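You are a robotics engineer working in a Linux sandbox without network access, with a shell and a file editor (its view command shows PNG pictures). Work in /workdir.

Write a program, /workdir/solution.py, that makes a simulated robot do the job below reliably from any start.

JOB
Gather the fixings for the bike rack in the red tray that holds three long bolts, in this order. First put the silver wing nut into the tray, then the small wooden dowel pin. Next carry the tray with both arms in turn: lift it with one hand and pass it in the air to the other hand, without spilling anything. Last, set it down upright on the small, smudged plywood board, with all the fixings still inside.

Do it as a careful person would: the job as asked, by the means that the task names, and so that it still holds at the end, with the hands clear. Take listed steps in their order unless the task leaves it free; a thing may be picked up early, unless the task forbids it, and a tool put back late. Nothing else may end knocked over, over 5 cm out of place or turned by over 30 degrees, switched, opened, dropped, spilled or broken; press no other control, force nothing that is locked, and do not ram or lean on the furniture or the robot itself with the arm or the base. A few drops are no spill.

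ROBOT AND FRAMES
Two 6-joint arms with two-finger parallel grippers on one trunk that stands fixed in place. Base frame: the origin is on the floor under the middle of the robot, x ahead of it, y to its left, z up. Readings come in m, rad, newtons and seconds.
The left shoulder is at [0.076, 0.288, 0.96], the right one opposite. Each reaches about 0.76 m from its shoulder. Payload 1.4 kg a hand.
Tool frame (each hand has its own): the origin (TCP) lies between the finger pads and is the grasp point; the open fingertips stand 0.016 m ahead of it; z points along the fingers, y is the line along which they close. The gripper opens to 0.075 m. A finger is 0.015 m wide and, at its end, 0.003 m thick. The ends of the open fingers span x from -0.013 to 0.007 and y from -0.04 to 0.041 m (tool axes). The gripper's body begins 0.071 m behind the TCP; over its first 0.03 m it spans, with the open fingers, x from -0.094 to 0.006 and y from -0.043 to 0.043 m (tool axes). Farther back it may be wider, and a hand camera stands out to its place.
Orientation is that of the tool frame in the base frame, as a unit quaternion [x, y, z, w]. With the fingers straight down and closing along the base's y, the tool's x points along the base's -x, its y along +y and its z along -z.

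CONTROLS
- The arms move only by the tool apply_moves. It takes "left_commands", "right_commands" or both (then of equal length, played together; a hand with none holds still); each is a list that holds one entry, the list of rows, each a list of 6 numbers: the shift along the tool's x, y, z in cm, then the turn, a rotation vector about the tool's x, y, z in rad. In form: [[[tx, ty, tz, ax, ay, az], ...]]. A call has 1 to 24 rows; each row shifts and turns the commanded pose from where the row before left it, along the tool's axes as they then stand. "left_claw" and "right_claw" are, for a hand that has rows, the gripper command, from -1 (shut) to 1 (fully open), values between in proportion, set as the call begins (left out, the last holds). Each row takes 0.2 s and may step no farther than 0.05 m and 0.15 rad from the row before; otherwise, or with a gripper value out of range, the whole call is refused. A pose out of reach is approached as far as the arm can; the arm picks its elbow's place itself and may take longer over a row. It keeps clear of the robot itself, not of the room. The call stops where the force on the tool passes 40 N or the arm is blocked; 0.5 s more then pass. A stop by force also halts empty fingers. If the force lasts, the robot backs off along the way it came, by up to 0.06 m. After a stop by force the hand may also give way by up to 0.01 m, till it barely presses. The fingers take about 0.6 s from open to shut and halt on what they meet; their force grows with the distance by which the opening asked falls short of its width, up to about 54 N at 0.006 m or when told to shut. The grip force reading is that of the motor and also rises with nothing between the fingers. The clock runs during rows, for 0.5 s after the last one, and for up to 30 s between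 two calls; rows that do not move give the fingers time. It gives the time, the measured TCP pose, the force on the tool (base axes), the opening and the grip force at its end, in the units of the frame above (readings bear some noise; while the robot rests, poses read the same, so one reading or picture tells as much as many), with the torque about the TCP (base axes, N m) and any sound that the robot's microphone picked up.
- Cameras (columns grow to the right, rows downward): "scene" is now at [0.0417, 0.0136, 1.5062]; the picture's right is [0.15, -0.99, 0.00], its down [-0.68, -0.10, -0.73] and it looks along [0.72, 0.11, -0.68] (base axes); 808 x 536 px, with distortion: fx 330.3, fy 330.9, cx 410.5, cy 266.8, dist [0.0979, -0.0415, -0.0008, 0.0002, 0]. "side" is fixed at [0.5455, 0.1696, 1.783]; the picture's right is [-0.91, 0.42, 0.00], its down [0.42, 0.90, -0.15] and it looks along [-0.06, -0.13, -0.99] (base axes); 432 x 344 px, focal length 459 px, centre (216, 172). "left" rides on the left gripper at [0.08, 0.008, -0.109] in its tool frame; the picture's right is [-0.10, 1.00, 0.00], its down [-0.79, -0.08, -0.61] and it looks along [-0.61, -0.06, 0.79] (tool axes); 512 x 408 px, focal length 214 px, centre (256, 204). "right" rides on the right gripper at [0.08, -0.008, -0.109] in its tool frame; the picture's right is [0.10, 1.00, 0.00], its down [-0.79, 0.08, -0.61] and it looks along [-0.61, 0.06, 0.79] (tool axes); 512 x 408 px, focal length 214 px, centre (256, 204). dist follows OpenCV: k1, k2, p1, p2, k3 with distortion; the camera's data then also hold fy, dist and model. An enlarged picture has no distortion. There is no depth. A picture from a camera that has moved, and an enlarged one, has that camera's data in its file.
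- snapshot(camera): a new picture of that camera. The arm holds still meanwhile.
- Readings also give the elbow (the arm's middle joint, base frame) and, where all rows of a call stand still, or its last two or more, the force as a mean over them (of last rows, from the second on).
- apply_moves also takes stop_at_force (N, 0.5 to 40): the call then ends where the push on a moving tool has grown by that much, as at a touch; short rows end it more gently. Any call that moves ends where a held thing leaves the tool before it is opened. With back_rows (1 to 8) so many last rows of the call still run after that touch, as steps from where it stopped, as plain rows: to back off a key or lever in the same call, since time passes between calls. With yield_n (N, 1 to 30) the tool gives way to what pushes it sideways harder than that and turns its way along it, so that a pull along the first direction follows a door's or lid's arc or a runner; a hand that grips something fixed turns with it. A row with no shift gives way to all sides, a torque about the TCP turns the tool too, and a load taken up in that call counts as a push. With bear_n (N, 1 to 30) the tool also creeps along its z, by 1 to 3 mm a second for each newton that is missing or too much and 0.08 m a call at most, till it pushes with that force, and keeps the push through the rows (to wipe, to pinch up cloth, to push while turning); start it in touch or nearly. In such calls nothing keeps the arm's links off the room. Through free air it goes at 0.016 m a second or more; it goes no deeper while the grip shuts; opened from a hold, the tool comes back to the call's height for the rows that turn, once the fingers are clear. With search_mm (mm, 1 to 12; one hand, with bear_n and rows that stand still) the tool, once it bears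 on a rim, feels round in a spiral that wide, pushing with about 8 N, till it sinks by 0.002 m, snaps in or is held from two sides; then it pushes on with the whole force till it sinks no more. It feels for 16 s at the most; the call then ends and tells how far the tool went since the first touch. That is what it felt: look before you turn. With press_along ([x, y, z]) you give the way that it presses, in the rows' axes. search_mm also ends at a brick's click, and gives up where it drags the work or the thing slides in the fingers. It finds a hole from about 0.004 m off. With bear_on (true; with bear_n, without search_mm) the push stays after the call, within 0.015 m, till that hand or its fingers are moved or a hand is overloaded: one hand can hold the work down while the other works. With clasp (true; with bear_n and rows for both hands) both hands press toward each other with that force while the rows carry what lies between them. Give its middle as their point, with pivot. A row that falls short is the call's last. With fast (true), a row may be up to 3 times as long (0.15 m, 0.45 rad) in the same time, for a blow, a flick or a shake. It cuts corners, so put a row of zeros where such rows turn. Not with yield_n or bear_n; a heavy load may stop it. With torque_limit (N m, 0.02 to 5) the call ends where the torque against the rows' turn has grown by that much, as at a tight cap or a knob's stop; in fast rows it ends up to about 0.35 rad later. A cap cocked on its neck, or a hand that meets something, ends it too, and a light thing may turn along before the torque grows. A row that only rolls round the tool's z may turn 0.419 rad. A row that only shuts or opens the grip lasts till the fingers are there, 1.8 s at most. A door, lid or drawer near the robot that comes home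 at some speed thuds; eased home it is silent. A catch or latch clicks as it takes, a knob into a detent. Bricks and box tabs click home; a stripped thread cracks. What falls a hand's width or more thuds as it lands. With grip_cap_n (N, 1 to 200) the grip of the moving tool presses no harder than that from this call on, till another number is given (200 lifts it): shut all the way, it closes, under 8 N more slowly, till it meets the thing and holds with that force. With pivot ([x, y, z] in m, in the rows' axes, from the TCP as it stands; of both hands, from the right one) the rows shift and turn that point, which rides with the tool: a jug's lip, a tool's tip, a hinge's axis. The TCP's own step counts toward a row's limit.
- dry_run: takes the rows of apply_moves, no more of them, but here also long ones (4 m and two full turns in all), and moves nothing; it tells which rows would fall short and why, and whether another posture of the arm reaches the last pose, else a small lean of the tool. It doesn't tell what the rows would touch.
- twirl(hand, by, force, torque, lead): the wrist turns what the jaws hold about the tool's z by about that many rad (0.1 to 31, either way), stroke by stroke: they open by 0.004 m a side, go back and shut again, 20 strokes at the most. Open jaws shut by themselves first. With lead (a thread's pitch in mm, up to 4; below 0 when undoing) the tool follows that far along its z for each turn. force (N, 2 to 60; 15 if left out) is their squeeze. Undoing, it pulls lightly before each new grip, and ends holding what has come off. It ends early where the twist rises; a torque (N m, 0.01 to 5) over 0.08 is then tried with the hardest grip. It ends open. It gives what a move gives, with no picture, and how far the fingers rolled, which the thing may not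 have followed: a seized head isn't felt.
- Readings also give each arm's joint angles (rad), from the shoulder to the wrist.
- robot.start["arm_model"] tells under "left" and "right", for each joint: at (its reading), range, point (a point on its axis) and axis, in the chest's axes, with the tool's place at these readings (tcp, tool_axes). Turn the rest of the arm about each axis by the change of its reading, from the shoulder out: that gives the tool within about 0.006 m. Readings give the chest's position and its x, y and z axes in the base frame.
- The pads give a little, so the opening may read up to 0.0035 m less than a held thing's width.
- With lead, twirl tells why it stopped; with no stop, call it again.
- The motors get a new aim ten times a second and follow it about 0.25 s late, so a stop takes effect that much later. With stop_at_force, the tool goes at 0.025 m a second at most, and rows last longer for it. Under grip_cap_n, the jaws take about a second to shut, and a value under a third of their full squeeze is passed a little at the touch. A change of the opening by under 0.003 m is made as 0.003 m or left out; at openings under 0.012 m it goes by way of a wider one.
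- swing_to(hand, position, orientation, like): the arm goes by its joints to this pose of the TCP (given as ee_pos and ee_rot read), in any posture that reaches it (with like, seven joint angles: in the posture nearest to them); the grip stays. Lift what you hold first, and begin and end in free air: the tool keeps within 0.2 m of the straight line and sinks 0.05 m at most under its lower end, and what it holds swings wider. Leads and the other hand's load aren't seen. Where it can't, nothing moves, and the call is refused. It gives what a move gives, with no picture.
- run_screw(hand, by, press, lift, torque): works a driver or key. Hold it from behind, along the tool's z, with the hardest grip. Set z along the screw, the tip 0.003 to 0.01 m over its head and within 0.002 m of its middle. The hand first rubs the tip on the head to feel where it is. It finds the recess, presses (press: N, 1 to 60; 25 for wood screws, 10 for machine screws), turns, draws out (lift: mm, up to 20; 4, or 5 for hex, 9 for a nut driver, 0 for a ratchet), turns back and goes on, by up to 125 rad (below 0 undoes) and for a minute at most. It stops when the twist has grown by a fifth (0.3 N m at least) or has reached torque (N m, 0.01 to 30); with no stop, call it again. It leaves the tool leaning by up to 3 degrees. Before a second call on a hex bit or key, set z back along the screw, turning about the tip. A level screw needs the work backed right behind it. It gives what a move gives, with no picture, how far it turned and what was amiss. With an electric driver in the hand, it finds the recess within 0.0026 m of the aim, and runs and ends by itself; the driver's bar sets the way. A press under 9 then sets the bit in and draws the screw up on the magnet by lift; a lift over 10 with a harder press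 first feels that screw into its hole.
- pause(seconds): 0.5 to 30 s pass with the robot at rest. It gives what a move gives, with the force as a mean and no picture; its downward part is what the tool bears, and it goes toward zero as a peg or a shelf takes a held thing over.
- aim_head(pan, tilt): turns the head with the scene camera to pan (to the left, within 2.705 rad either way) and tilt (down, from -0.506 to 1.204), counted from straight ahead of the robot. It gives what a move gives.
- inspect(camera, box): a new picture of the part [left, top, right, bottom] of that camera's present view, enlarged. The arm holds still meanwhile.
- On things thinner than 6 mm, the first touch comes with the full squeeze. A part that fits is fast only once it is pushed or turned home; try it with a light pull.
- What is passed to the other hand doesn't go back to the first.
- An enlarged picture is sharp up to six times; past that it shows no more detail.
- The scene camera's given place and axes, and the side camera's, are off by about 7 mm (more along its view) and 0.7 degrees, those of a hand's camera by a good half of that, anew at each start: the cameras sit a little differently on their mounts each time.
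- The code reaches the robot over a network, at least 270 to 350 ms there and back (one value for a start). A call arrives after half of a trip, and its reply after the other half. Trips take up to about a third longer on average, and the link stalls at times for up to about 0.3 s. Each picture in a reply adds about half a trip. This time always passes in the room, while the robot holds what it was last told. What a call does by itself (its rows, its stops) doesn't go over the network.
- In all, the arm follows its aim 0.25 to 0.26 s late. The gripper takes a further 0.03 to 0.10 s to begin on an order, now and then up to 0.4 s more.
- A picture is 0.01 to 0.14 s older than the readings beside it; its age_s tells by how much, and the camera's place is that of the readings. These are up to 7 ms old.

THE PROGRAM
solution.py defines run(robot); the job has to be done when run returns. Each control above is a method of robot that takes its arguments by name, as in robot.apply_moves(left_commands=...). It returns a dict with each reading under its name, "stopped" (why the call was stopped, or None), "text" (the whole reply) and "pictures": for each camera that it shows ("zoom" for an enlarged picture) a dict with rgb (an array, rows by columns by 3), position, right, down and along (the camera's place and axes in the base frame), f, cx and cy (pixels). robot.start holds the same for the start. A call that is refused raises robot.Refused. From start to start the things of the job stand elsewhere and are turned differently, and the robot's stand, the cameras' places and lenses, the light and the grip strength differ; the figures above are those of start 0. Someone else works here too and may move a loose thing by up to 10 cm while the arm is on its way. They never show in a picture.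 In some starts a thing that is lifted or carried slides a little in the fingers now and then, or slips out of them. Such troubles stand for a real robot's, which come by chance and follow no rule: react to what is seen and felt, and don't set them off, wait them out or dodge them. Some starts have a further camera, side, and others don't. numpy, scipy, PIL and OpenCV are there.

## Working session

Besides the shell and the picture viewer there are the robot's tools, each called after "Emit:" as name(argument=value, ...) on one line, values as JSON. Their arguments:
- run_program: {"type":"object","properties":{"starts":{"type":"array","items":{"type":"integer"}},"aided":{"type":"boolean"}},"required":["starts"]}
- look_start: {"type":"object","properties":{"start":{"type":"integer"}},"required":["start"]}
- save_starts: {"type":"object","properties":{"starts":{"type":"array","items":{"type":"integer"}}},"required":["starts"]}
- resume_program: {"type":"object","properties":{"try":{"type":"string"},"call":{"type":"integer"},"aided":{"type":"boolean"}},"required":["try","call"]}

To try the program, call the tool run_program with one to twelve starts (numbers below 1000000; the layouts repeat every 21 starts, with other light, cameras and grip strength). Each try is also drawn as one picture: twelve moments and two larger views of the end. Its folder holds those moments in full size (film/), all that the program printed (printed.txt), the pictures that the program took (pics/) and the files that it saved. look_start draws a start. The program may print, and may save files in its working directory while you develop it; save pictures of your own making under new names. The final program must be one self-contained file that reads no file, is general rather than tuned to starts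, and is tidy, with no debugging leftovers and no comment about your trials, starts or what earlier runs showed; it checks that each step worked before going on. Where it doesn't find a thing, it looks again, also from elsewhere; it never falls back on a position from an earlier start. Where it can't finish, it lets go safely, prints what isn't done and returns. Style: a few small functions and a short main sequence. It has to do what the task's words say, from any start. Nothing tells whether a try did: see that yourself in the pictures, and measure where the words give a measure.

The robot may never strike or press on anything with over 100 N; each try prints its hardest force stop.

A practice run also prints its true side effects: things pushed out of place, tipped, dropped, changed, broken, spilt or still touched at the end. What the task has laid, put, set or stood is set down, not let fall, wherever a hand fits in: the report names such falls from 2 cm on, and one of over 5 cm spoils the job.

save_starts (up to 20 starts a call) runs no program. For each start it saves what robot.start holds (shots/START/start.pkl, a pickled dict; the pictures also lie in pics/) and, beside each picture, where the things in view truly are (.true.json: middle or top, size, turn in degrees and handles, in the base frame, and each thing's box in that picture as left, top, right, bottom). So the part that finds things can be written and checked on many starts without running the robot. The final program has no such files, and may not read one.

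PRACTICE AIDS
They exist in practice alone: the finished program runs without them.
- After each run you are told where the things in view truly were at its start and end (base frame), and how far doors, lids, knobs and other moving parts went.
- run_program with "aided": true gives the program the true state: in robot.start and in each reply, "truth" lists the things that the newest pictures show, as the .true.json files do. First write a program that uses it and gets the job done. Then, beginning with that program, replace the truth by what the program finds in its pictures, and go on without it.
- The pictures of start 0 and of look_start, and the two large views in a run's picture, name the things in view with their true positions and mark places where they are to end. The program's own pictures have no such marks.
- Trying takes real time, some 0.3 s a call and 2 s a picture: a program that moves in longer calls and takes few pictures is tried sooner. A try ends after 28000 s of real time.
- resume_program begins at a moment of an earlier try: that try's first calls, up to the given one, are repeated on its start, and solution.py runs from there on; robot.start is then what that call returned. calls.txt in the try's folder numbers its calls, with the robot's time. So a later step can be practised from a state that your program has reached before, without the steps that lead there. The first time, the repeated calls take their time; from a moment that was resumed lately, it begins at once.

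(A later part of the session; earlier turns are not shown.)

```bash
cd /workdir; cat src/6_plan.py src/7_job.py; cat dev/hook.py; cat build.sh
```

```text
# ---------------------------------------------------------------- planning

def hand_points():
    """Points on the edges of the fingers, a little open, and on the camera, in the tool frame."""
    back = np.linspace(0, 1, 10)
    edges = [points(x, side * (AJAR / 2 + thick * (0.003 + 0.025 * back)), 0.015 - 0.076 * back)
             for x in (0.006, -0.006 - 0.088 * back) for side in (1, -1) for thick in (0, 1)]
    return np.vstack(edges + [points(*grid([0.076, 0.1], [-0.02, 0, 0.02], [-0.132, -0.108]))])


HAND = hand_points()
PINCH = np.array([0.001, 0.0, 0.012])       # where the fingertips hold a small thing, in the tool frame
DRAFT = 0.17                                # outward slope of the tray's walls


def clearance(cell, hands, ignore):
    """Least distance of each hand pose from the things on the bench; the tray counts as its walls."""
    spots, gap = carry(hands, HAND), np.full(len(hands), np.inf)
    for kind, pose in cell.place.items():
        if kind not in ignore:
            local = carry(np.linalg.inv(pose), spots)
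            beside = (np.abs(local[..., :2]) - np.array(kind.size[:2]) / 2).max(-1)
            if kind is TRAY:
                beside = np.abs(beside + 0.004) - 0.004
            gap = np.minimum(gap, np.maximum(beside, local[..., 2] - kind.size[2]).min(1))
    return gap


def cheapest(cell, arm, hands, cost, height, ignore):
    """Cost and index of the best of some hand poses that are clear of things and in reach, also from height over them."""
    room = np.minimum(arm.room(hands), arm.room(backed(hands, height)))
    usable = np.flatnonzero(room > 0.06)
    gap = clearance(cell, hands[usable], ignore)
    total = np.full(len(hands), np.inf)
    total[usable] = (cost[usable] + (np.maximum(0.2 - room[usable], 0) / 0.08) ** 2
                     + np.where(gap > 0, (np.maximum(0.016 - gap, 0) / 0.004) ** 2, np.inf))
    return total.min(), total.argmin()


def plan_pinch(cell, arm, kind, spots, yaw, freedom, spot_cost=0.0):
    """Cost and hand pose for fingertips down at one of the spots, heading along yaw within about freedom.

    The finger nearer to the robot should ride a little higher, so that it can't catch on the bench's front edge.
    """
    spot, askew, lean, roll = grid(np.arange(len(spots)), np.radians(np.arange(-180, 180, 10)),
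                                   np.linspace(0, 0.75, 11), np.linspace(-0.33, 0.33, 11))
    axes = hand_axes(yaw + askew, lean, roll)
    offset = -axes @ PINCH
    offset[:, 2] = -(axes @ (HAND * [1, 0.4 if arm.load else 1, 1]).T)[:, 2].min(1)
    hands, slope = frame(spots[spot] + offset, axes), axes[:, 2, 1] + 0.14 * axes[:, 0, 1]
    cost = (wrap(askew, np.pi) / freedom) ** 2 + (lean / 0.5) ** 2 + (slope / 0.14) ** 2
    cost += 0.5 * (1 - axes[:, :, 1] @ arm.pose[:3, 1])
    cost, best = cheapest(cell, arm, hands, cost + (spot_cost + np.zeros(len(spots)))[spot], HOVER, [kind])
    return cost, hands[best]


def plan_pick(cell, arm, kind):
    return plan_pinch(cell, arm, kind, cell.place[kind][None, :3, 3], yaw_of(cell.place[kind]), 0.28)


def plan_release(cell, arm, kind):
    """Aim for a groove between the bolts, in the part of the tray that is kept for this fixing."""
    tray = level(cell.place[TRAY][:3, 3], wrap(yaw_of(cell.place[TRAY]), np.pi))
    spots = carry(tray, points([0.02, -0.02, 0], 0.014 if kind is NUT else -0.014, 0.004))
    return plan_pinch(cell, arm, kind, spots, yaw_of(tray), 1.0)


def wall_grips(arm, wall, lean, slide=0.0):
    """Hand poses, in the tray's frame, that grip a wall with the tray toward the other arm; odd walls are short."""
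    spot = points(slide, arm.side * np.where(wall % 2, 0.079, 0.054), 0.034)
    return level(np.zeros(3), wall * np.pi / 2) @ frame(spot, hand_axes(0, lean, -arm.side * DRAFT))


def plan_lift(cell, arm, walls=range(4)):
    """Cost, wall and hand pose for lifting the tray; a short wall leaves the hands more room for passing it."""
    wall, lean, slide = grid(walls, np.linspace(0.5, 0.9, 9), np.linspace(-0.02, 0.02, 5))
    hands = cell.place[TRAY] @ wall_grips(arm, wall, lean, slide)
    cost = 3 * (1 - wall % 2) + ((lean - 0.6) / 0.2) ** 2 + (slide / 0.008) ** 2
    cost, best = cheapest(cell, arm, hands, cost, CARRY + 0.015, [TRAY])
    return cost, wall[best], hands[best]


def plan_landing(cell, arm, hold):
    """Cost and pose of the tray on the middle of the board, in line with it as far as the arm allows."""
    askew = np.radians(np.arange(-180, 180, 5))
    trays = level(cell.place[BOARD][:3, 3] + BOARD.size[2] * UP, yaw_of(cell.place[BOARD]) + askew)
    swing = np.arccos(np.clip(dot((trays @ hold)[:, :3, 1], arm.pose[:3, 1]), -1, 1))
    cost, best = cheapest(cell, arm, trays @ hold, np.abs(wrap(askew, np.pi)) / 0.08 + swing, CARRY, [TRAY])
    return cost, trays[best]


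def plan_taking(cell, arm, wall):
    """Hand pose on the carried tray, clear of the other arm and leaning so that the board can be reached."""
    holds = wall_grips(arm, np.array(wall), np.linspace(0.3, 0.8, 6))
    costs = [plan_landing(cell, arm, hold)[0] + ((lean - 0.6) / 0.2) ** 2 for hold, lean in zip(holds, np.linspace(0.3, 0.8, 6))]
    for index in np.argsort(costs):
        hand = cell.place[TRAY] @ holds[index]
        if np.isfinite(costs[index]) and arm.room(np.array([hand, backed(hand, HOVER)])).min() > 0.12:
            closer = frame([0, -0.015 * arm.side, 0]) @ hand
            rows = rows_between(np.array([arm.reading, arm.as_read(backed(hand, HOVER)), arm.as_read(closer)]))
            if "fall short" not in cell.robot.dry_run(**{arm.name + "_commands": [rows.tolist()]})["text"]:
                return hand
    raise Setback(f"the {arm.name} hand can't take the tray over")


# ---------------------------------------------------------------- the steps of the job

def planned(plan, complaint):
    require(np.isfinite(plan[0]), complaint)
    return plan[-1]


def take(arm, kind, pose, least, most):
    """Shut the fingers on a thing that lies at pose, and check by the opening that they have it."""
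    arm.grip(0.0, squeeze=12)
    arm.grip(0.0)
    require(least < arm.opening < most, f"the {arm.name} hand missed the {kind.name}")
    arm.hold, arm.refuge = np.linalg.inv(pose) @ arm.pose, arm.pose


def release(arm):
    arm.grip(AJAR if arm.load is TRAY else arm.opening + 0.012)
    arm.rise(arm.pose[2, 3] + 0.06, gently=0.03)


def aim_at(cell, arm, kind):
    """Bring the open hand close over a fixing; gives its pose for gripping and its camera's line of sight."""
    for look in (True, False):
        hand = planned(plan_pick(cell, arm, kind), f"the {kind.name} is out of reach")
        arm.move(backed(hand, HOVER))
        if look:
            cell.sight(arm, kind, 0.045)
    lay = cell.place[kind]
    arm.grip(max(AJAR, 0.018 + kind.size[0] * abs(hand[:3, 1] @ lay[:3, 0])))
    arm.move(backed(hand, 0.04))
    line = cell.sight(arm, kind, 0.025)
    require(abs(wrap(yaw_of(cell.place[kind]) - yaw_of(lay), np.pi)) < 0.4, f"the {kind.name} has turned")
    return frame((cell.place[kind] - lay)[:3, 3]) @ hand, line


def pick(cell, arm, kind):
    """Pick a fixing off the bench. The height at which the fingertips touch tells how far off the camera saw it."""
    arm.grip(AJAR)
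    hand, line = aim_at(cell, arm, kind)
    hand = frame(arm.creep(hand, -0.025) * line) @ hand
    if apart(hand, arm.pose) > (0.004 if kind is NUT else 0.01):
        arm.creep(hand, 0.006)
        arm.creep(hand, -0.012)
    take(arm, kind, cell.place[kind], 0.0011, 0.045)
    arm.load = kind
    arm.rise(hand[2, 3] + HOVER, gently=0.012)


def lower(arm, hand, over, beyond):
    """From over the hand's pose, lower what it holds till it rests, at most beyond under that pose."""
    arm.move(backed(hand, over))
    height = arm.creep(hand, -beyond)
    require(0.003 - beyond < height < over - 0.008, f"the {arm.load.name} doesn't come to rest where it should")


def over_tray(cell, arm, kind):
    """Bring the hand over the tray and let it see the tray; gives the hand's pose for releasing a fixing there."""
    for look in (True, False):
        hand = planned(plan_release(cell, arm, kind), "the tray is out of reach")
        arm.move(backed(hand, HOVER))
        if look:
            arm.align(cell.place[TRAY])
    return hand


def bring_nearer(cell, arm, kind):
    """Lay a fixing on bare bench toward the tray, for the other hand."""
    bare = cell.overview.from_above(cell.bare, WORK_MIDDLE, WORK_HALF, 0.02) > 0.97
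    spots = WORK_MIDDLE + 0.02 * np.pad(np.argwhere(bare) - np.array(bare.shape) // 2, ((0, 0), (0, 1)))
    distance = np.linalg.norm(spots - [0.5, -0.06 * arm.side, BENCH], axis=1)
    near = np.argsort(distance)[:12]
    hand = planned(plan_pinch(cell, arm, kind, spots[near], 0.6 * arm.side, 1.0, distance[near] / 0.02), "no bare spot")
    arm.move(backed(hand, HOVER))
    lower(arm, hand, 0.04, 0.025)
    release(arm)


def has_gone_in(cell, kind):
    """Whether the tray shows something that it didn't before the fixing was fetched."""
    new = cell.contents & ~cv2.dilate(cell.before.setdefault(kind, cell.contents), np.ones((3, 3)))
    return cv2.morphologyEx(new, cv2.MORPH_OPEN, np.ones((3, 3))).sum() > 30


def gather(cell, kind):
    """Put one fixing into the tray."""
    cell.survey()
    if has_gone_in(cell, kind) and not cell.glance(kind):
        return
    cell.find(BOARD)
    cell.find(kind)
    if kind is NUT:
        cell.glance(DOWEL)
    plans = [(plan_pick(cell, arm, kind)[0], min(plan_release(cell, arm, kind)[0], 100)) for arm in cell.arms]
    best = np.argmin(np.sum(plans, 1))
    arm = cell.arms[best]
    if plans[best][1] == 100:
        pick(cell, arm, kind)
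        bring_nearer(cell, arm, kind)
        raise Setback(f"the {kind.name} had to be brought within the other hand's reach")
    over_tray(cell, arm, kind)
    pick(cell, arm, kind)
    lower(arm, over_tray(cell, arm, kind), 0.045, 0.02)
    release(arm)
    del cell.place[kind]
    cell.survey()
    require(not cell.glance(kind, 0.8 if has_gone_in(cell, kind) else 0.68), f"the {kind.name} isn't in the tray")


def grip_wall(cell, arm, hand):
    """From over it, put the fingers round a wall of the tray and shut them."""
    arm.move(backed(hand, 0.055))
    arm.align(cell.place[TRAY])
    arm.move(backed(hand, 0.04))
    require(arm.creep(hand, 0.0) < 0.008, "the fingers didn't get round the tray's wall")
    take(arm, TRAY, cell.place[TRAY], 0.001, 0.006)


def lift_tray(cell, arm):
    """Lift the tray by a wall; gives that wall's number."""
    arm.grip(AJAR)
    plan = plan_lift(cell, arm)
    arm.move(backed(planned(plan, "the tray is out of reach"), HOVER - 0.015))
    arm.align(cell.place[TRAY])
    grip_wall(cell, arm, planned(plan_lift(cell, arm, [plan[1]]), "the tray is out of reach"))
    arm.load = TRAY
    arm.rise(arm.pose[2, 3] + BENCH + CARRY - cell.place[TRAY][2, 3], gently=0.02)
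    return plan[1]


def pass_tray(cell, giver, taker, wall):
    """Hold the tray level before the chest, and let the other hand take it by the opposite wall."""
    x = np.clip((cell.place[TRAY] + cell.place[BOARD])[0, 3] / 2, 0.5, 0.56)
    meeting = level([x, 0.0, BOARD_TOP + CARRY], -wall * np.pi / 2)
    for _ in range(3):
        giver.move(meeting @ giver.hold)
        if tilt_of(cell.watch(giver)) < 0.05:
            break
    taker.grip(AJAR)
    hand = plan_taking(cell, taker, wall)
    taker.move(backed(hand, HOVER))
    taker.align(cell.watch(giver))
    grip_wall(cell, taker, hand)
    taker.load, cell.receiver = TRAY, taker
    taker.refuge = plan_landing(cell, taker, taker.hold)[1] @ taker.hold
    release(giver)
    giver.park()


def approach_board(cell, arm, slack):
    """Bring the tray down in stages; tells whether it rests within slack of the middle of the board."""
    arm.rise(BOARD_TOP + CARRY + 0.015 + arm.hold[2, 3], gently=0.012)
    for height in (CARRY, 0.04):
        cell.watch(arm)
        arm.refuge = planned(plan_landing(cell, arm, arm.hold), "the board is out of reach") @ arm.hold
        arm.move(backed(arm.refuge, height))
        if cell.board_has_moved():
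            return False
    lower(arm, arm.refuge, 0.04, 0.04)
    return not cell.board_has_moved() and apart(cell.see_landed(arm), cell.place[BOARD]) < slack


def land_tray(cell, arm):
    """Set the tray down on the board, and follow the board if someone moves it meanwhile."""
    cell.board_has_moved()
    require(any(approach_board(cell, arm, slack) for slack in np.linspace(0.01, 0.022, 7)),
            "the tray doesn't come to rest on the middle of the board")
    release(arm)
    arm.park()
    cell.board_has_moved()


def move_tray(cell):
    """Carry the tray to the board with both arms in turn; once passed, it stays with the hand that took it."""
    cell.survey()
    if cell.receiver:
        cell.glance(BOARD)
        lift_tray(cell, cell.receiver)
    else:
        cell.find(BOARD)
        giver, taker = sorted(cell.arms, key=lambda arm: plan_lift(cell, arm)[0])
        pass_tray(cell, giver, taker, lift_tray(cell, giver))
    land_tray(cell, cell.receiver)
    cell.survey()
    require(apart(cell.place[TRAY], cell.place[BOARD]) < 0.025, "the tray isn't on the middle of the board")


def let_go(cell):
    """Open the empty hand, put what the other holds back down, and draw both away."""
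    for arm in sorted(cell.arms, key=lambda arm: arm.load is not None):
        try:
            if arm.load:
                arm.rise(arm.refuge[2, 3] + CARRY)
                arm.move(backed(arm.refuge, CARRY))
                arm.creep(arm.refuge, -0.04)
            arm.grip(max(arm.opening, AJAR))
            if arm.pose[2, 3] < BENCH + 1.5 * HOVER:
                arm.rise(arm.pose[2, 3] + 0.05, gently=0.03)
            arm.park()
            arm.correct(arm.reading)
        except (Setback, cell.robot.Refused) as setback:
            print("While letting go:", setback)


def succeeds(cell, step, *things):
    for _ in range(TRIES):
        try:
            step(cell, *things)
            return True
        except (Setback, cell.robot.Refused) as setback:
            print("Setback:", setback)
            let_go(cell)
    return False


def prepare(cell):
    cell.robot.aim_head(pan=0.0, tilt=0.95)
    for arm in cell.arms:
        arm.find_mount()
        arm.park()


def run(robot):
    cell = Cell(robot)
    steps = [("cameras ready", prepare), ("wing nut in the tray", gather, NUT), ("dowel pin in the tray", gather, DOWEL),
             ("tray passed over and set on the board", move_tray)]
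    for index, (_, *step) in enumerate(steps):
        if not succeeds(cell, *step):
            print("Not done:", "; ".join(name for name, *_ in steps[index:]))
            return
    print("Done.")


# ======== practice-only logging ========
import pickle as _pickle, traceback as _tb, time as _time
DEV_HELD=True
_f=None; _T={}; _n=[0]; _store=[]
def _say(*a): print(*a,file=_f,flush=True)
def _mm(v): return np.round(1000*np.asarray(v),1).tolist()
def _dg(A): return np.round(np.degrees(Rotation.from_matrix(A[:3,:3]).as_rotvec()),1).tolist()
def _hand(P):
    y,r,p=np.degrees(Rotation.from_matrix(P[:3,:3]@hand_axes(0)).as_euler('ZXY')); return '%s y%.0f l%.0f r%.0f'%(np.round(P[:3,3],3).tolist(),y,-p,r)
class _Spy:
    def __init__(s,r): s._r=r; s.start=r.start; s.Refused=r.Refused; s.calls=0; s._truth(r.start)
    def _truth(s,r):
        for t in r.get('truth') or []:
            if t['name'] in('wing nut','dowel pin','bolt tray','rough plywood blank'):
                key=(t['centre'],t['yaw'],t['tilt'])
                if _T.get(t['name'])!=key: _say('      TRUTH',t['name'],*key)
                _T[t['name']]=key
    def __getattr__(s,name):
        def call(**k):
            r=getattr(s._r,name)(**k); s.calls+=1; s._truth(r)
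            extra=[l for l in r['text'].split('\n') if not l.startswith(('time','left_','right_','chest','head')) and 'joints allow' not in l]
            if name in('apply_moves','dry_run') and (extra or r.get('stopped')): _say('   TEXT',name,r.get('stopped'),*extra)
            return r
        return call
def _wrap(owner,name,after):
    fn=owner[name] if isinstance(owner,dict) else getattr(owner,name)
    def w(*a,**k):
        r=fn(*a,**k); after(r,*a,**k); return r
    if isinstance(owner,dict): owner[name]=w
    else: setattr(owner,name,w)
def _save(im,tag):
    _n[0]+=1; cv2.imwrite('dbg_%02d_%s.jpg'%(_n[0],tag),im); return _n[0]
def _fit(r,view,pose,pivot,shift,tilt):
    im=view.picture['rgb'][...,::-1].copy()
    for Q,c in((pose,(255,128,0)),(r[1],(0,255,0))): cv2.polylines(im,[np.int32(16*cv2.convexHull(np.float32(view.pixel(carry(Q,TRAY_HULL)))).clip(-3000,3000))],True,c,1,cv2.LINE_AA,4)
    _store.append(('fit',_n[0]+1,view.picture,view.correction,pose,pivot,shift,tilt,dict(_T)))
    _say('  FIT #%d share %.2f at %s yaw %.1f tilt %s moved %s %s'%(_save(im,'fit'),r[0],_mm(r[1][:3,3]),np.degrees(yaw_of(r[1])),np.degrees(r[1][:2,2]).round(1).tolist(),_mm((r[1]-pose)[:3,3]),_dg(r[1]@np.linalg.inv(pose))))
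def _search(r,view,kind,middle,half,*a,**k):
    n=''
    if np.max(half)<.1 and kind is not FINGER:
        im=view.picture['rgb'][...,::-1].copy()
        for q in view.pixel(carry(r[1],kind.on)): cv2.circle(im,(int(q[0]),int(q[1])),0,(0,255,0),-1)
        _store.append(('search',_n[0]+1,view.picture,view.correction,kind.name,middle,half,dict(_T))); n='#%d'%_save(im,'part')
    _say('  SEARCH',n,kind.name,'%.2f'%r[0],_mm(r[1][:3,3]),'yaw %.0f'%np.degrees(yaw_of(r[1])))
_g=globals()
_wrap(_g,'fit_tray',_fit); _wrap(_g,'search',_search)
_wrap(Arm,'step',lambda r,a,g:_say(' ',a.robot.calls,'t%.0f'%a.readings['time'],a.name[0],_hand(g),'err',_mm((a.pose-g)[:3,3]),_dg(a.pose@np.linalg.inv(g)),'room %.2f'%a.room(g),'op',a.opening,'F',a.readings[a.name+'_ft_force']))
_wrap(Arm,'grip',lambda r,a,o,**k:_say(' ',a.robot.calls,'GRIP',a.name,o,k,'->',a.opening,a.readings[a.name+'_finger_force']))
_wrap(Arm,'creep',lambda r,a,g,h:_say('  CREEP',a.name,'to %.0f ends at %.1f'%(1000*h,1000*r)))
_wrap(Cell,'sight',lambda r,c,a,k,w:_say('  SIGHT',k.name,w,'at',_mm(c.place[k][:3,3]),'yaw %.0f'%np.degrees(yaw_of(c.place[k])),'line',r.round(2)))
def _take(r,a,k,p,*_):
    if k is not TRAY:
        _n[0]+=1; cv2.imwrite('held_%02d.jpg'%_n[0],a.robot.snapshot(camera=a.name)['pictures'][a.name]['rgb'][100:260,176:336,::-1]); _say('  HELD #%d'%_n[0],k.name,a.opening)
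if DEV_HELD: _wrap(_g,'take',_take)
_wrap(Arm,'align',lambda r,a,t:_say('  ALIGN',a.name,_mm(a.shift),_dg(a.twist)))
_wrap(Arm,'find_mount',lambda r,a:_say('  MOUNT',a.name,_mm(a.mount)))
_wrap(_g,'has_gone_in',lambda r,c,k:_say('  GONE_IN',k.name,r,cv2.morphologyEx(c.contents&~cv2.dilate(c.before[k],np.ones((3,3))),cv2.MORPH_OPEN,np.ones((3,3))).sum()))
for _p in('plan_pick','plan_release','plan_lift'): _wrap(_g,_p,lambda r,c,a,*b,_p=_p:_say('  PLAN',_p,a.name,'%.1f'%r[0],_hand(r[-1])))
def _bs(r,before,now,board,hue):
    _store.append(('board',_n[0]+1,before.picture,before.correction,now.picture,now.correction,board,hue,dict(_T)))
    _say('  BOARD #%d'%_save(now.picture['rgb'][...,::-1],'board'),'at',_mm(board[:3,3]),'shift',_mm(r))
_wrap(_g,'board_shift',_bs)
import os as _os
FAKE_BOARD=True
if FAKE_BOARD:
    _land=land_tray
    def land_tray(cell,arm):
        if not hasattr(cell,'_faked'):
            rng=np.random.default_rng(int(1e6*abs(cell.place[BOARD][0,3])))
            for _ in range(50):
                a=rng.uniform(0,6.28); d=frame(rng.uniform(.06,.1)*np.array([np.cos(a),np.sin(a),0])); p=(d@cell.place[BOARD])[:3,3]
                if .42<p[0]<.63 and -.33<p[1]<-.05: break
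            cell._faked=1; cell.place[BOARD]=d@cell.place[BOARD]; cell.overview=cell.overview.moved(d); _say('  FAKE board',_mm(d[:3,3]))
        _land(cell,arm)
_wrap(Cell,'see_landed',lambda r,c,a:_say('  LANDED off',_mm((r-c.place[BOARD])[:3,3])))
def _req(c,m):
    if not c: _say('!! SETBACK',m); raise Setback(m)
require=_req
_run=run
def run(robot):
    global _f
    _f=open('trace.txt','w'); t0=_time.process_time(); spy=_Spy(robot)
    try: _run(spy)
    except Exception: _say(_tb.format_exc()); print(_tb.format_exc()[-1200:])
    _say('END calls',spy.calls,'cpu %.0f'%(_time.process_time()-t0)); _pickle.dump(_store,open('store.pkl','wb'))
#!/bin/sh
cd /workdir; cat src/[1-9]_*.py > final.py
if [ "$1" = clean ]; then cp final.py solution.py; else cat final.py dev/hook.py > solution.py; fi
python3 -c "import solution" && wc -l final.py
```

```bash
cd /workdir; ls runs/018_start51 runs/018_start51/film; grep -n "GRIP\|!!\|TRUTH bolt\|TRUTH rough\|FAKE" runs/018_start51/trace.txt | cut -c1-200 | tail -70
```

```text
runs/018_start51:
calls.txt
dbg_01_fit.jpg
dbg_02_fit.jpg
dbg_03_part.jpg
dbg_04_part.jpg
dbg_06_fit.jpg
dbg_07_fit.jpg
dbg_08_fit.jpg
dbg_09_fit.jpg
dbg_10_part.jpg
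dbg_11_part.jpg
dbg_13_fit.jpg
dbg_14_fit.jpg
dbg_15_fit.jpg
dbg_16_fit.jpg
dbg_17_fit.jpg
dbg_18_fit.jpg
dbg_19_fit.jpg
dbg_20_fit.jpg
dbg_21_fit.jpg
dbg_22_fit.jpg
dbg_23_fit.jpg
dbg_24_fit.jpg
dbg_25_fit.jpg
dbg_26_fit.jpg
dbg_27_board.jpg
dbg_28_fit.jpg
dbg_29_fit.jpg
dbg_30_board.jpg
dbg_31_fit.jpg
dbg_32_fit.jpg
dbg_33_board.jpg
dbg_34_fit.jpg
dbg_35_fit.jpg
dbg_36_board.jpg
dbg_37_fit.jpg
dbg_38_fit.jpg
dbg_39_board.jpg
dbg_40_fit.jpg
dbg_41_fit.jpg
film
film.png
held_05.jpg
held_12.jpg
pics
printed.txt
solution.py
store.pkl
trace.txt

runs/018_start51/film:
00_0s.png
01_22s.png
02_62s.png
03_87s.png
04_114s.png
05_162s.png
06_201s.png
07_283s.png
08_350s.png
09_434s.png
10_599s.png
11_632s.png
477:  254 GRIP left 0.032 {} -> 0.0325 0.1
478:      TRUTH bolt tray [0.548, 0.0, 0.858] 90.0 2
488:      TRUTH bolt tray [0.548, -0.001, 0.857] 90.0 2
491:  FAKE board [-91.7, -7.3, 0.0]
495:      TRUTH bolt tray [0.548, -0.001, 0.856] 90.0 2
498:      TRUTH bolt tray [0.523, -0.03, 0.836] 88.0 5
502:      TRUTH bolt tray [0.509, -0.055, 0.853] 84.0 2
506:      TRUTH bolt tray [0.491, -0.08, 0.854] 81.0 2
510:      TRUTH bolt tray [0.472, -0.103, 0.854] 77.0 1
514:      TRUTH bolt tray [0.451, -0.126, 0.855] 74.0 1
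518:      TRUTH bolt tray [0.429, -0.146, 0.853] 71.0 1
523:      TRUTH bolt tray [0.428, -0.148, 0.857] 71.0 1
527:      TRUTH bolt tray [0.425, -0.149, 0.859] 71.0 2
531:      TRUTH bolt tray [0.429, -0.148, 0.866] 71.0 1
536:      TRUTH bolt tray [0.431, -0.148, 0.868] 71.0 1
545:      TRUTH bolt tray [0.426, -0.115, 0.869] 71.0 1
549:      TRUTH bolt tray [0.414, -0.077, 0.855] 71.0 1
553:      TRUTH bolt tray [0.4, -0.044, 0.848] 71.0 0
559:      TRUTH bolt tray [0.398, -0.045, 0.847] 71.0 0
563:      TRUTH bolt tray [0.398, -0.045, 0.851] 71.0 0
567:      TRUTH bolt tray [0.399, -0.044, 0.857] 71.0 0
574:      TRUTH bolt tray [0.402, -0.011, 0.863] 71.0 1
578:      TRUTH bolt tray [0.402, 0.026, 0.853] 71.0 2
582:      TRUTH bolt tray [0.401, 0.063, 0.845] 70.0 2
587:      TRUTH bolt tray [0.398, 0.06, 0.843] 70.0 2
591:      TRUTH bolt tray [0.399, 0.061, 0.845] 70.0 2
595:      TRUTH bolt tray [0.401, 0.064, 0.852] 70.0 2
599:      TRUTH bolt tray [0.402, 0.065, 0.861] 70.0 3
604:      TRUTH bolt tray [0.398, 0.06, 0.858] 71.0 2
611:      TRUTH bolt tray [0.4, 0.097, 0.864] 71.0 2
615:      TRUTH bolt tray [0.403, 0.134, 0.85] 70.0 2
619:      TRUTH bolt tray [0.404, 0.174, 0.847] 69.0 2
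624:      TRUTH bolt tray [0.403, 0.172, 0.847] 69.0 2
628:      TRUTH bolt tray [0.403, 0.172, 0.848] 69.0 2
632:      TRUTH bolt tray [0.403, 0.173, 0.85] 69.0 2
636:      TRUTH bolt tray [0.403, 0.173, 0.858] 69.0 3
642:!! SETBACK the board is out of reach
643:  307 GRIP left 0.0325 {} -> 0.0325 0.0
645:      TRUTH bolt tray [0.398, 0.171, 0.845] 69.0 2
649:      TRUTH bolt tray [0.4, 0.175, 0.848] 69.0 3
653:      TRUTH bolt tray [0.4, 0.175, 0.846] 69.0 3
657:      TRUTH bolt tray [0.399, 0.174, 0.839] 69.0 2
661:      TRUTH bolt tray [0.399, 0.174, 0.834] 69.0 2
665:      TRUTH bolt tray [0.4, 0.175, 0.828] 69.0 2
669:      TRUTH bolt tray [0.4, 0.176, 0.82] 70.0 3
673:      TRUTH bolt tray [0.399, 0.175, 0.814] 69.0 2
677:      TRUTH bolt tray [0.4, 0.176, 0.808] 69.0 2
681:      TRUTH bolt tray [0.401, 0.178, 0.808] 69.0 3
685:      TRUTH bolt tray [0.399, 0.174, 0.793] 69.0 2
689:      TRUTH bolt tray [0.402, 0.178, 0.79] 69.0 2
693:      TRUTH bolt tray [0.402, 0.179, 0.785] 69.0 2
697:      TRUTH bolt tray [0.403, 0.18, 0.779] 69.0 3
701:      TRUTH bolt tray [0.403, 0.181, 0.777] 69.0 3
705:      TRUTH bolt tray [0.402, 0.178, 0.768] 69.0 2
709:      TRUTH bolt tray [0.401, 0.177, 0.759] 69.0 2
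713:      TRUTH bolt tray [0.402, 0.18, 0.752] 69.0 2
717:      TRUTH bolt tray [0.402, 0.181, 0.745] 70.0 2
721:      TRUTH bolt tray [0.402, 0.183, 0.744] 70.0 2
726:      TRUTH bolt tray [0.402, 0.181, 0.022] 74.0 1
729:  328 GRIP right 0.032 {} -> 0.0324 0.0
731:      TRUTH bolt tray [0.401, 0.181, 0.02] 74.0 0
781:!! SETBACK the red tray is nowhere to be seen
782:  375 GRIP left 0.0325 {} -> 0.0325 0.0
783:  376 GRIP right 0.0324 {} -> 0.0324 0.1
819:!! SETBACK the red tray is nowhere to be seen
820:  412 GRIP left 0.0325 {} -> 0.0325 0.1
821:  413 GRIP right 0.0324 {} -> 0.0324 0.1
856:!! SETBACK the red tray is nowhere to be seen
857:  448 GRIP left 0.0325 {} -> 0.0325 0.0
858:  449 GRIP right 0.0324 {} -> 0.0324 0.1
```

```bash
cd /workdir; grep -n "FAKE" runs/018_start23/trace.txt; sed -n '/FAKE/,$p' runs/018_start23/trace.txt | grep -v "^  [0-9]* t" | cut -c1-200
```

```text
466:  FAKE board [74.1, 37.2, 0.0]
  FAKE board [74.1, 37.2, 0.0]
  BOARD #26 at [626.4, -50.9, 762.0] shift [2.0, -24.0, 0.0]
      TRUTH wing nut [0.522, 0.023, 0.858] -1.0 3
      TRUTH bolt tray [0.54, 0.002, 0.862] -90.0 2
      TRUTH dowel pin [0.544, 0.005, 0.858] -4.0 44
      TRUTH wing nut [0.526, 0.024, 0.86] -1.0 3
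      TRUTH bolt tray [0.543, 0.003, 0.864] -90.0 2
      TRUTH dowel pin [0.548, 0.006, 0.86] -4.0 43
      TRUTH wing nut [0.529, 0.025, 0.864] -1.0 3
      TRUTH bolt tray [0.547, 0.004, 0.869] -90.0 2
      TRUTH dowel pin [0.551, 0.007, 0.865] -4.0 43
      TRUTH wing nut [0.526, 0.024, 0.865] -1.0 3
      TRUTH bolt tray [0.544, 0.003, 0.869] -90.0 2
      TRUTH dowel pin [0.548, 0.006, 0.865] -4.0 43
      TRUTH wing nut [0.525, 0.023, 0.865] -1.0 3
      TRUTH bolt tray [0.543, 0.002, 0.87] -90.0 2
      TRUTH dowel pin [0.547, 0.005, 0.866] -4.0 43
      TRUTH wing nut [0.527, 0.024, 0.87] -1.0 3
      TRUTH bolt tray [0.545, 0.003, 0.874] -90.0 2
      TRUTH dowel pin [0.549, 0.006, 0.87] -3.0 43
  CREEP right to 10 ends at 10.9
  FIT #27 share 0.69 at [16.4, 73.3, 34.4] yaw 88.5 tilt [-27.5, 5.7] moved [-0.2, -3.2, -1.5] [-1.7, 0.1, 1.7]
  FIT #28 share 0.80 at [556.5, -7.8, 853.4] yaw 89.8 tilt [0.2, -1.7] moved [-1.3, -0.2, -0.1] [-0.1, -0.7, 0.5]
      TRUTH wing nut [0.584, 0.007, 0.882] -33.0 6
      TRUTH bolt tray [0.588, -0.02, 0.885] -122.0 4
      TRUTH dowel pin [0.593, -0.019, 0.881] -35.0 44
      TRUTH wing nut [0.625, -0.034, 0.875] -63.0 3
      TRUTH bolt tray [0.615, -0.06, 0.879] -152.0 2
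      TRUTH dowel pin [0.619, -0.062, 0.875] -66.0 43
      TRUTH wing nut [0.627, -0.039, 0.857] -64.0 1
      TRUTH bolt tray [0.616, -0.064, 0.863] -153.0 0
      TRUTH dowel pin [0.621, -0.067, 0.859] -67.0 44
  BOARD #29 at [628.4, -74.9, 762.0] shift [-14.0, -16.0, 0.0]
      TRUTH wing nut [0.627, -0.039, 0.862] -64.0 1
      TRUTH bolt tray [0.616, -0.064, 0.867] -153.0 0
      TRUTH dowel pin [0.621, -0.067, 0.863] -67.0 44
      TRUTH wing nut [0.626, -0.039, 0.866] -64.0 1
      TRUTH bolt tray [0.616, -0.065, 0.872] -153.0 0
      TRUTH dowel pin [0.62, -0.067, 0.868] -67.0 44
  CREEP right to 10 ends at 9.2
  FIT #30 share 0.61 at [19.8, 74.5, 31.9] yaw 87.3 tilt [-27.0, 5.8] moved [3.3, 1.2, -2.5] [-0.6, -0.4, -1.2]
  FIT #31 share 0.61 at [625.5, -76.2, 852.7] yaw 26.8 tilt [-0.3, -1.4] moved [3.6, -2.2, 1.8] [1.8, -0.3, -1.2]
      TRUTH wing nut [0.615, -0.056, 0.845] -74.0 1
      TRUTH bolt tray [0.601, -0.079, 0.851] -163.0 1
      TRUTH dowel pin [0.605, -0.083, 0.847] -78.0 44
      TRUTH wing nut [0.614, -0.057, 0.847] -74.0 1
      TRUTH bolt tray [0.599, -0.08, 0.854] -163.0 2
      TRUTH dowel pin [0.603, -0.084, 0.85] -78.0 44
      TRUTH wing nut [0.614, -0.058, 0.848] -74.0 1
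  BOARD #32 at [614.4, -90.9, 762.0] shift [0.0, -2.0, 0.0]
  FIT #33 share 0.65 at [19.8, 74.5, 31.9] yaw 87.3 tilt [-27.0, 5.8] moved [0.0, 0.0, 0.0] [0.0, 0.0, 0.0]
      TRUTH wing nut [0.614, -0.057, 0.848] -74.0 1
  FIT #34 share 0.52 at [608.4, -92.2, 834.9] yaw 16.5 tilt [0.5, 0.0] moved [0.0, 0.0, 0.0] [0.0, -0.0, 0.0]
      TRUTH wing nut [0.614, -0.058, 0.838] -74.0 0
      TRUTH bolt tray [0.599, -0.081, 0.844] -163.0 2
      TRUTH dowel pin [0.603, -0.084, 0.84] -77.0 43
  BOARD #35 at [614.4, -90.9, 762.0] shift [0.0, -2.0, 0.0]
      TRUTH wing nut [0.617, -0.056, 0.843] -74.0 0
      TRUTH bolt tray [0.602, -0.079, 0.849] -163.0 1
      TRUTH dowel pin [0.606, -0.083, 0.845] -77.0 43
      TRUTH wing nut [0.618, -0.056, 0.842] -74.0 0
      TRUTH bolt tray [0.603, -0.078, 0.847] -163.0 1
      TRUTH dowel pin [0.607, -0.082, 0.843] -77.0 43
      TRUTH wing nut [0.615, -0.057, 0.832] -74.0 1
      TRUTH bolt tray [0.6, -0.08, 0.838] -163.0 2
      TRUTH dowel pin [0.604, -0.083, 0.834] -77.0 44
      TRUTH wing nut [0.617, -0.055, 0.829] -74.0 0
      TRUTH bolt tray [0.603, -0.078, 0.835] -163.0 1
      TRUTH dowel pin [0.607, -0.081, 0.831] -77.0 43
      TRUTH wing nut [0.616, -0.056, 0.82] -74.0 1
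      TRUTH bolt tray [0.601, -0.079, 0.826] -163.0 2
      TRUTH dowel pin [0.605, -0.083, 0.822] -77.0 44
      TRUTH wing nut [0.617, -0.056, 0.811] -74.0 1
      TRUTH bolt tray [0.602, -0.079, 0.817] -163.0 2
      TRUTH dowel pin [0.606, -0.082, 0.813] -77.0 44
      TRUTH wing nut [0.618, -0.055, 0.807] -74.0 0
      TRUTH bolt tray [0.603, -0.078, 0.813] -163.0 1
      TRUTH dowel pin [0.607, -0.082, 0.809] -77.0 43
      TRUTH wing nut [0.619, -0.054, 0.805] -74.0 0
      TRUTH bolt tray [0.605, -0.077, 0.811] -163.0 1
      TRUTH dowel pin [0.609, -0.08, 0.807] -77.0 43
      TRUTH wing nut [0.617, -0.055, 0.796] -74.0 1
      TRUTH bolt tray [0.603, -0.078, 0.802] -163.0 1
      TRUTH dowel pin [0.607, -0.081, 0.798] -77.0 43
      TRUTH wing nut [0.619, -0.054, 0.795] -74.0 0
      TRUTH bolt tray [0.604, -0.077, 0.801] -163.0 1
      TRUTH dowel pin [0.608, -0.081, 0.797] -77.0 43
      TRUTH wing nut [0.622, -0.052, 0.795] -74.0 0
      TRUTH bolt tray [0.607, -0.075, 0.801] -163.0 1
      TRUTH dowel pin [0.611, -0.079, 0.797] -77.0 43
      TRUTH wing nut [0.622, -0.052, 0.796] -74.0 1
      TRUTH bolt tray [0.607, -0.075, 0.802] -163.0 1
      TRUTH dowel pin [0.611, -0.079, 0.798] -77.0 43
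  CREEP right to -40 ends at -1.2
  BOARD #36 at [614.4, -90.9, 762.0] shift [0.0, -2.0, 0.0]
  FIT #37 share 0.36 at [617.5, -88.1, 780.0] yaw 16.8 tilt [0.0, 0.0] moved [0.0, 0.0, 0.0] [0.0, 0.0, 0.0]
  LANDED off [3.1, 2.7, 18.0]
      TRUTH wing nut [0.622, -0.052, 0.794] -74.0 2
      TRUTH bolt tray [0.607, -0.075, 0.8] -163.0 0
      TRUTH dowel pin [0.611, -0.079, 0.796] -77.0 44
  290 GRIP right 0.032 {} -> 0.0326 0.0
  CREEP right to 30 ends at 31.2
  BOARD #38 at [614.4, -90.9, 762.0] shift [0.0, -2.0, 0.0]
  SEARCH  red tray 0.99 [639.3, -93.9, 762.0] yaw 18
  FIT #39 share 0.86 at [620.6, -88.4, 778.4] yaw 16.9 tilt [-0.3, 0.1] moved [-18.7, 5.5, 16.4] [-0.1, -0.3, -1.0]
END calls 303 cpu 32
```

```bash
cd /workdir; sed -n '215,330p' runs/018_start51/trace.txt | grep -v "TRUTH wing\|TRUTH dowel" | cut -c1-190
```

```text
  127 t177 l [0.642, 0.234, 0.828] y-15 l34 r-8 err [2.8, 3.3, 17.3] [-0.1, -2.0, 0.1] room 0.30 op 0.0088 F [1.6, 0.2, 1.8]
  128 t178 l [0.642, 0.234, 0.828] y-15 l34 r-8 err [-2.2, 0.2, -6.8] [0.2, 1.1, -0.2] room 0.30 op 0.0088 F [-11.0, 0.9, -0.3]
  129 t179 l [0.642, 0.234, 0.828] y-15 l34 r-8 err [-1.8, -0.2, -9.6] [-0.1, 0.7, 0.4] room 0.30 op 0.0088 F [7.5, 0.1, 0.0]
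  130 t180 l [0.641, 0.232, 0.812] y-15 l34 r-8 err [2.0, 0.2, 5.0] [-0.1, -0.3, 0.1] room 0.32 op 0.0088 F [4.8, 0.6, 0.0]
  131 t181 l [0.641, 0.231, 0.811] y-15 l34 r-8 err [0.2, 0.3, 1.7] [-0.0, -0.2, 0.0] room 0.33 op 0.0088 F [5.3, 0.5, -0.6]
  132 t182 l [0.641, 0.231, 0.807] y-15 l34 r-8 err [1.8, 0.3, 4.9] [-0.1, -0.5, -0.1] room 0.33 op 0.0088 F [1.9, -0.1, 1.3]
  133 t183 l [0.641, 0.231, 0.806] y-15 l34 r-8 err [-0.7, -0.4, 0.0] [-0.1, 0.1, -0.0] room 0.33 op 0.0088 F [-4.0, 1.1, 1.4]
  134 t184 l [0.641, 0.23, 0.8] y-15 l34 r-8 err [1.4, -0.2, 4.1] [0.2, -0.4, -0.0] room 0.34 op 0.0088 F [3.9, 0.4, 0.9]
  135 t185 l [0.641, 0.23, 0.798] y-15 l34 r-8 err [1.2, -0.3, 2.3] [0.2, -0.4, 0.1] room 0.34 op 0.0088 F [3.9, 0.7, 2.9]
  136 t186 l [0.641, 0.229, 0.794] y-15 l34 r-8 err [2.6, 0.7, 3.6] [0.2, -0.6, -0.1] room 0.35 op 0.0088 F [-12.3, 0.9, 3.8]
  137 t188 l [0.641, 0.229, 0.792] y-15 l34 r-8 err [3.3, -0.4, 4.6] [-0.1, -1.0, 0.1] room 0.35 op 0.0088 F [3.6, 0.2, 2.6]
  138 t189 l [0.641, 0.229, 0.79] y-15 l34 r-8 err [3.1, -0.1, 5.3] [-0.1, -0.9, 0.1] room 0.35 op 0.0088 F [-0.2, 0.6, 5.0]
  139 t190 l [0.641, 0.229, 0.79] y-15 l34 r-8 err [3.6, -0.1, 4.3] [-0.2, -0.9, -0.1] room 0.35 op 0.0088 F [-2.5, -0.7, 5.2]
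  140 t191 l [0.641, 0.228, 0.788] y-15 l34 r-8 err [3.8, -0.9, 4.3] [-0.2, -1.0, -0.1] room 0.35 op 0.0088 F [-1.2, -0.2, 5.4]
  141 t192 l [0.641, 0.228, 0.786] y-15 l34 r-8 err [4.1, -0.7, 5.1] [-0.0, -1.1, 0.1] room 0.36 op 0.0088 F [5.2, 0.5, 6.7]
  142 t193 l [0.645, 0.228, 0.799] y-15 l35 r-7 err [-0.1, -0.3, -7.7] [-0.1, 0.1, -0.2] room 0.35 op 0.0088 F [-4.2, 1.0, 3.5]
  CREEP left to -20 ends at 8.6
  143 GRIP left 0.0208 {} -> 0.0208 0.0
  144 t195 l [0.644, 0.226, 0.798] y-15 l35 r-8 err [-1.9, -0.4, -5.7] [0.0, 0.6, 0.1] room 0.34 op 0.0208 F [-6.5, 1.0, 2.1]
  145 t196 l [0.644, 0.226, 0.798] y-15 l35 r-8 err [-12.1, 1.4, -10.6] [0.5, 3.2, 0.0] room 0.34 op 0.0208 F [-3.1, 0.1, 1.6]
  146 t197 l [0.644, 0.226, 0.793] y-15 l35 r-8 err [-5.7, 1.5, -3.8] [0.6, 1.6, -0.1] room 0.35 op 0.0208 F [1.4, -0.4, 0.0]
  147 t198 l [0.644, 0.226, 0.796] y-15 l35 r-8 err [-1.0, 0.1, -5.2] [0.2, 0.2, 0.2] room 0.35 op 0.0208 F [4.2, 0.3, 0.4]
  148 t199 l [0.644, 0.226, 0.796] y-15 l35 r-8 err [-2.1, -0.7, -5.5] [0.1, 0.5, -0.0] room 0.35 op 0.0208 F [8.3, 1.0, -1.5]
  149 t200 l [0.644, 0.226, 0.797] y-15 l35 r-8 err [-1.7, 0.9, -6.1] [0.0, 0.5, 0.1] room 0.35 op 0.0208 F [2.5, -0.1, -0.4]
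  150 t201 l [0.644, 0.226, 0.797] y-15 l35 r-8 err [-2.7, -0.1, -5.1] [0.0, 0.5, 0.1] room 0.35 op 0.0208 F [9.4, 0.3, -2.8]
  151 t202 l [0.644, 0.226, 0.798] y-15 l35 r-8 err [-2.0, 0.3, -0.6] [-0.2, 0.5, -0.1] room 0.34 op 0.0208 F [1.6, -0.8, -2.7]
  152 t204 l [0.644, 0.227, 0.803] y-15 l35 r-8 err [3.6, -1.3, 3.4] [-0.2, -0.7, -0.1] room 0.34 op 0.0208 F [0.9, 0.9, -1.6]
  153 t205 l [0.644, 0.228, 0.813] y-15 l35 r-8 err [-1.8, -0.5, -4.7] [-0.0, 0.6, -0.1] room 0.32 op 0.0208 F [0.7, -1.1, -1.3]
  154 t206 l [0.644, 0.228, 0.814] y-15 l35 r-8 err [0.6, -0.6, 1.7] [-0.1, 0.0, -0.0] room 0.32 op 0.0208 F [6.9, -0.1, -2.0]
  155 t207 l [0.645, 0.229, 0.822] y-15 l35 r-8 err [-0.2, -1.3, -1.0] [0.0, 0.0, 0.0] room 0.31 op 0.0208 F [-5.2, 0.0, -1.0]
  CREEP left to 30 ends at 28.8
  156 t208 l [0.646, 0.234, 0.852] y-15 l35 r-8 err [0.1, 2.6, 0.3] [0.1, -0.1, 0.2] room 0.25 op 0.0208 F [-6.7, -0.4, -2.3]
  157 t213 l [0.3, 0.52, 1.0] y34 l17 r0 err [2.7, -0.3, 2.6] [-0.2, -1.2, -0.4] room 0.44 op 0.0208 F [2.5, 2.0, 0.9]
  SEARCH  red tray 1.00 [669.2, 235.5, 762.0] yaw -4
  FIT #14 share 1.00 at [666.6, 237.2, 762.3] yaw -4.6 tilt [-1.1, 0.1] moved [-2.5, 1.7, 0.3] [-0.1, -1.1, -0.3]
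  GONE_IN dowel pin True 594
  SEARCH  dowel pin 0.56 [582.8, -81.5, 762.0] yaw 85
  SEARCH  dowel pin 0.65 [454.1, 438.0, 762.0] yaw 93
  SEARCH  red tray 1.00 [669.1, 235.4, 762.0] yaw -4
  FIT #15 share 1.00 at [666.6, 237.2, 762.3] yaw -4.6 tilt [-1.0, 0.2] moved [-2.5, 1.8, 0.3] [-0.2, -1.0, -0.2]
  SEARCH  plywood board 0.91 [631.6, -45.6, 762.0] yaw 70
  PLAN plan_lift left 0.0 [0.588, 0.244, 0.796] y85 l34 r-10
  PLAN plan_lift right inf [0.643, 0.185, 0.796] y-5 l29 r10
  164 GRIP left 0.032 {} -> 0.0319 0.1
  PLAN plan_lift left 0.0 [0.588, 0.244, 0.796] y85 l34 r-10
  165 t226 l [0.575, 0.245, 0.871] y85 l34 r-10 err [0.4, 1.7, 4.7] [-0.4, -0.3, 0.1] room 0.22 op 0.0319 F [-6.9, 2.7, -0.2]
  FIT #16 share 0.58 at [79.3, -64.2, 108.0] yaw -83.2 tilt [-31.2, -10.5] moved [6.1, 6.2, 3.0] [0.1, -0.1, 1.0]
  ALIGN left [6.0, 3.8, 6.2] [-0.9, -0.1, 2.0]
  PLAN plan_lift left 0.0 [0.588, 0.244, 0.796] y85 l34 r-10
  167 t228 l [0.579, 0.244, 0.851] y85 l34 r-10 err [0.2, -1.6, 3.4] [0.0, -0.2, 0.4] room 0.28 op 0.0319 F [5.2, -1.6, 2.4]
  FIT #17 share 0.85 at [59.2, -70.9, 88.2] yaw -84.0 tilt [-31.9, -9.9] moved [0.0, 0.0, 0.0] [0.0, 0.0, 0.0]
  ALIGN left [6.0, 3.8, 6.2] [-0.9, -0.1, 2.0]
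  169 t230 l [0.581, 0.244, 0.836] y85 l34 r-10 err [1.2, -0.5, 1.1] [-0.0, -0.3, -0.1] room 0.29 op 0.0319 F [0.9, -1.0, 1.4]
  170 t231 l [0.582, 0.244, 0.831] y85 l34 r-10 err [-0.5, 0.3, 0.2] [0.1, 0.1, 0.1] room 0.29 op 0.0319 F [0.5, 0.0, 1.5]
  171 t232 l [0.583, 0.244, 0.825] y85 l34 r-10 err [-1.8, 0.3, -2.3] [0.1, 0.5, 0.1] room 0.29 op 0.0319 F [1.3, 0.1, 0.7]
  172 t233 l [0.585, 0.244, 0.817] y85 l34 r-10 err [0.9, 0.0, 1.5] [-0.0, -0.3, -0.0] room 0.29 op 0.0319 F [-3.6, 0.0, 1.7]
  173 t234 l [0.585, 0.244, 0.813] y85 l34 r-10 err [0.8, 0.5, 0.4] [-0.0, -0.5, -0.1] room 0.29 op 0.0319 F [5.5, -1.9, 1.1]
  174 t236 l [0.586, 0.244, 0.807] y85 l34 r-10 err [-3.1, 1.0, -3.5] [0.2, 0.7, -0.2] room 0.29 op 0.0319 F [-10.8, 3.6, 0.8]
  175 t237 l [0.588, 0.244, 0.797] y85 l34 r-10 err [0.8, -0.5, 0.2] [0.1, 0.4, -0.1] room 0.29 op 0.0319 F [-9.5, 3.2, 0.3]
  CREEP left to 0 ends at 1.6
      TRUTH bolt tray [0.661, 0.232, 0.788] 174.0 4
  176 GRIP left 0.0 {'squeeze': 12} -> 0.0029 13.9
      TRUTH bolt tray [0.661, 0.232, 0.788] 175.0 4
  177 GRIP left 0.0 {} -> 0.0023 58.1
  178 t243 l [0.587, 0.243, 0.803] y85 l35 r-9 err [0.8, -0.3, -5.7] [-0.2, -0.2, 0.1] room 0.27 op 0.0023 F [8.1, -3.0, -0.2]
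      TRUTH bolt tray [0.655, 0.234, 0.786] 175.0 3
  179 t244 l [0.587, 0.243, 0.803] y85 l35 r-9 err [-4.7, 1.7, -5.4] [0.1, 1.2, 0.1] room 0.27 op 0.0023 F [7.2, -2.7, -2.6]
      TRUTH bolt tray [0.653, 0.234, 0.785] 174.0 2
  180 t245 l [0.587, 0.243, 0.804] y85 l35 r-9 err [-7.0, 1.0, -5.8] [0.3, 1.9, -0.3] room 0.27 op 0.0023 F [-3.8, 0.7, -1.2]
      TRUTH bolt tray [0.656, 0.233, 0.787] 174.0 3
  181 t246 l [0.587, 0.243, 0.804] y85 l35 r-9 err [-3.4, 0.2, -4.9] [0.0, 1.1, -0.2] room 0.27 op 0.0023 F [-0.3, 0.9, -3.8]
      TRUTH bolt tray [0.658, 0.233, 0.789] 174.0 4
  182 t247 l [0.587, 0.243, 0.805] y85 l35 r-9 err [-1.0, -0.2, -4.5] [-0.1, 0.5, -0.1] room 0.27 op 0.0023 F [7.9, -2.0, -4.5]
      TRUTH bolt tray [0.659, 0.233, 0.793] 175.0 4
  183 t248 l [0.587, 0.243, 0.807] y85 l35 r-9 err [-0.5, -0.0, -2.7] [-0.1, 0.2, 0.1] room 0.27 op 0.0023 F [-0.9, 0.9, -4.1]
      TRUTH bolt tray [0.66, 0.233, 0.805] 175.0 5
  184 t249 l [0.586, 0.243, 0.81] y85 l35 r-9 err [1.5, -0.6, 4.7] [-0.3, -0.8, -0.0] room 0.27 op 0.0023 F [12.6, -4.1, -4.0]
      TRUTH bolt tray [0.657, 0.234, 0.808] 175.0 4
  185 t250 l [0.585, 0.243, 0.817] y85 l35 r-9 err [-1.0, -0.5, 1.1] [-0.1, 0.0, -0.2] room 0.27 op 0.0023 F [-4.4, 1.2, -4.1]
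  CREEP left to 20 ends at 21.1
      TRUTH bolt tray [0.643, 0.235, 0.804] 174.0 18
  186 t252 l [0.579, 0.244, 0.857] y85 l35 r-9 err [-0.1, -0.3, -1.6] [-0.0, -0.2, 0.3] room 0.25 op 0.0152 F [3.8, -1.4, -1.6]
```

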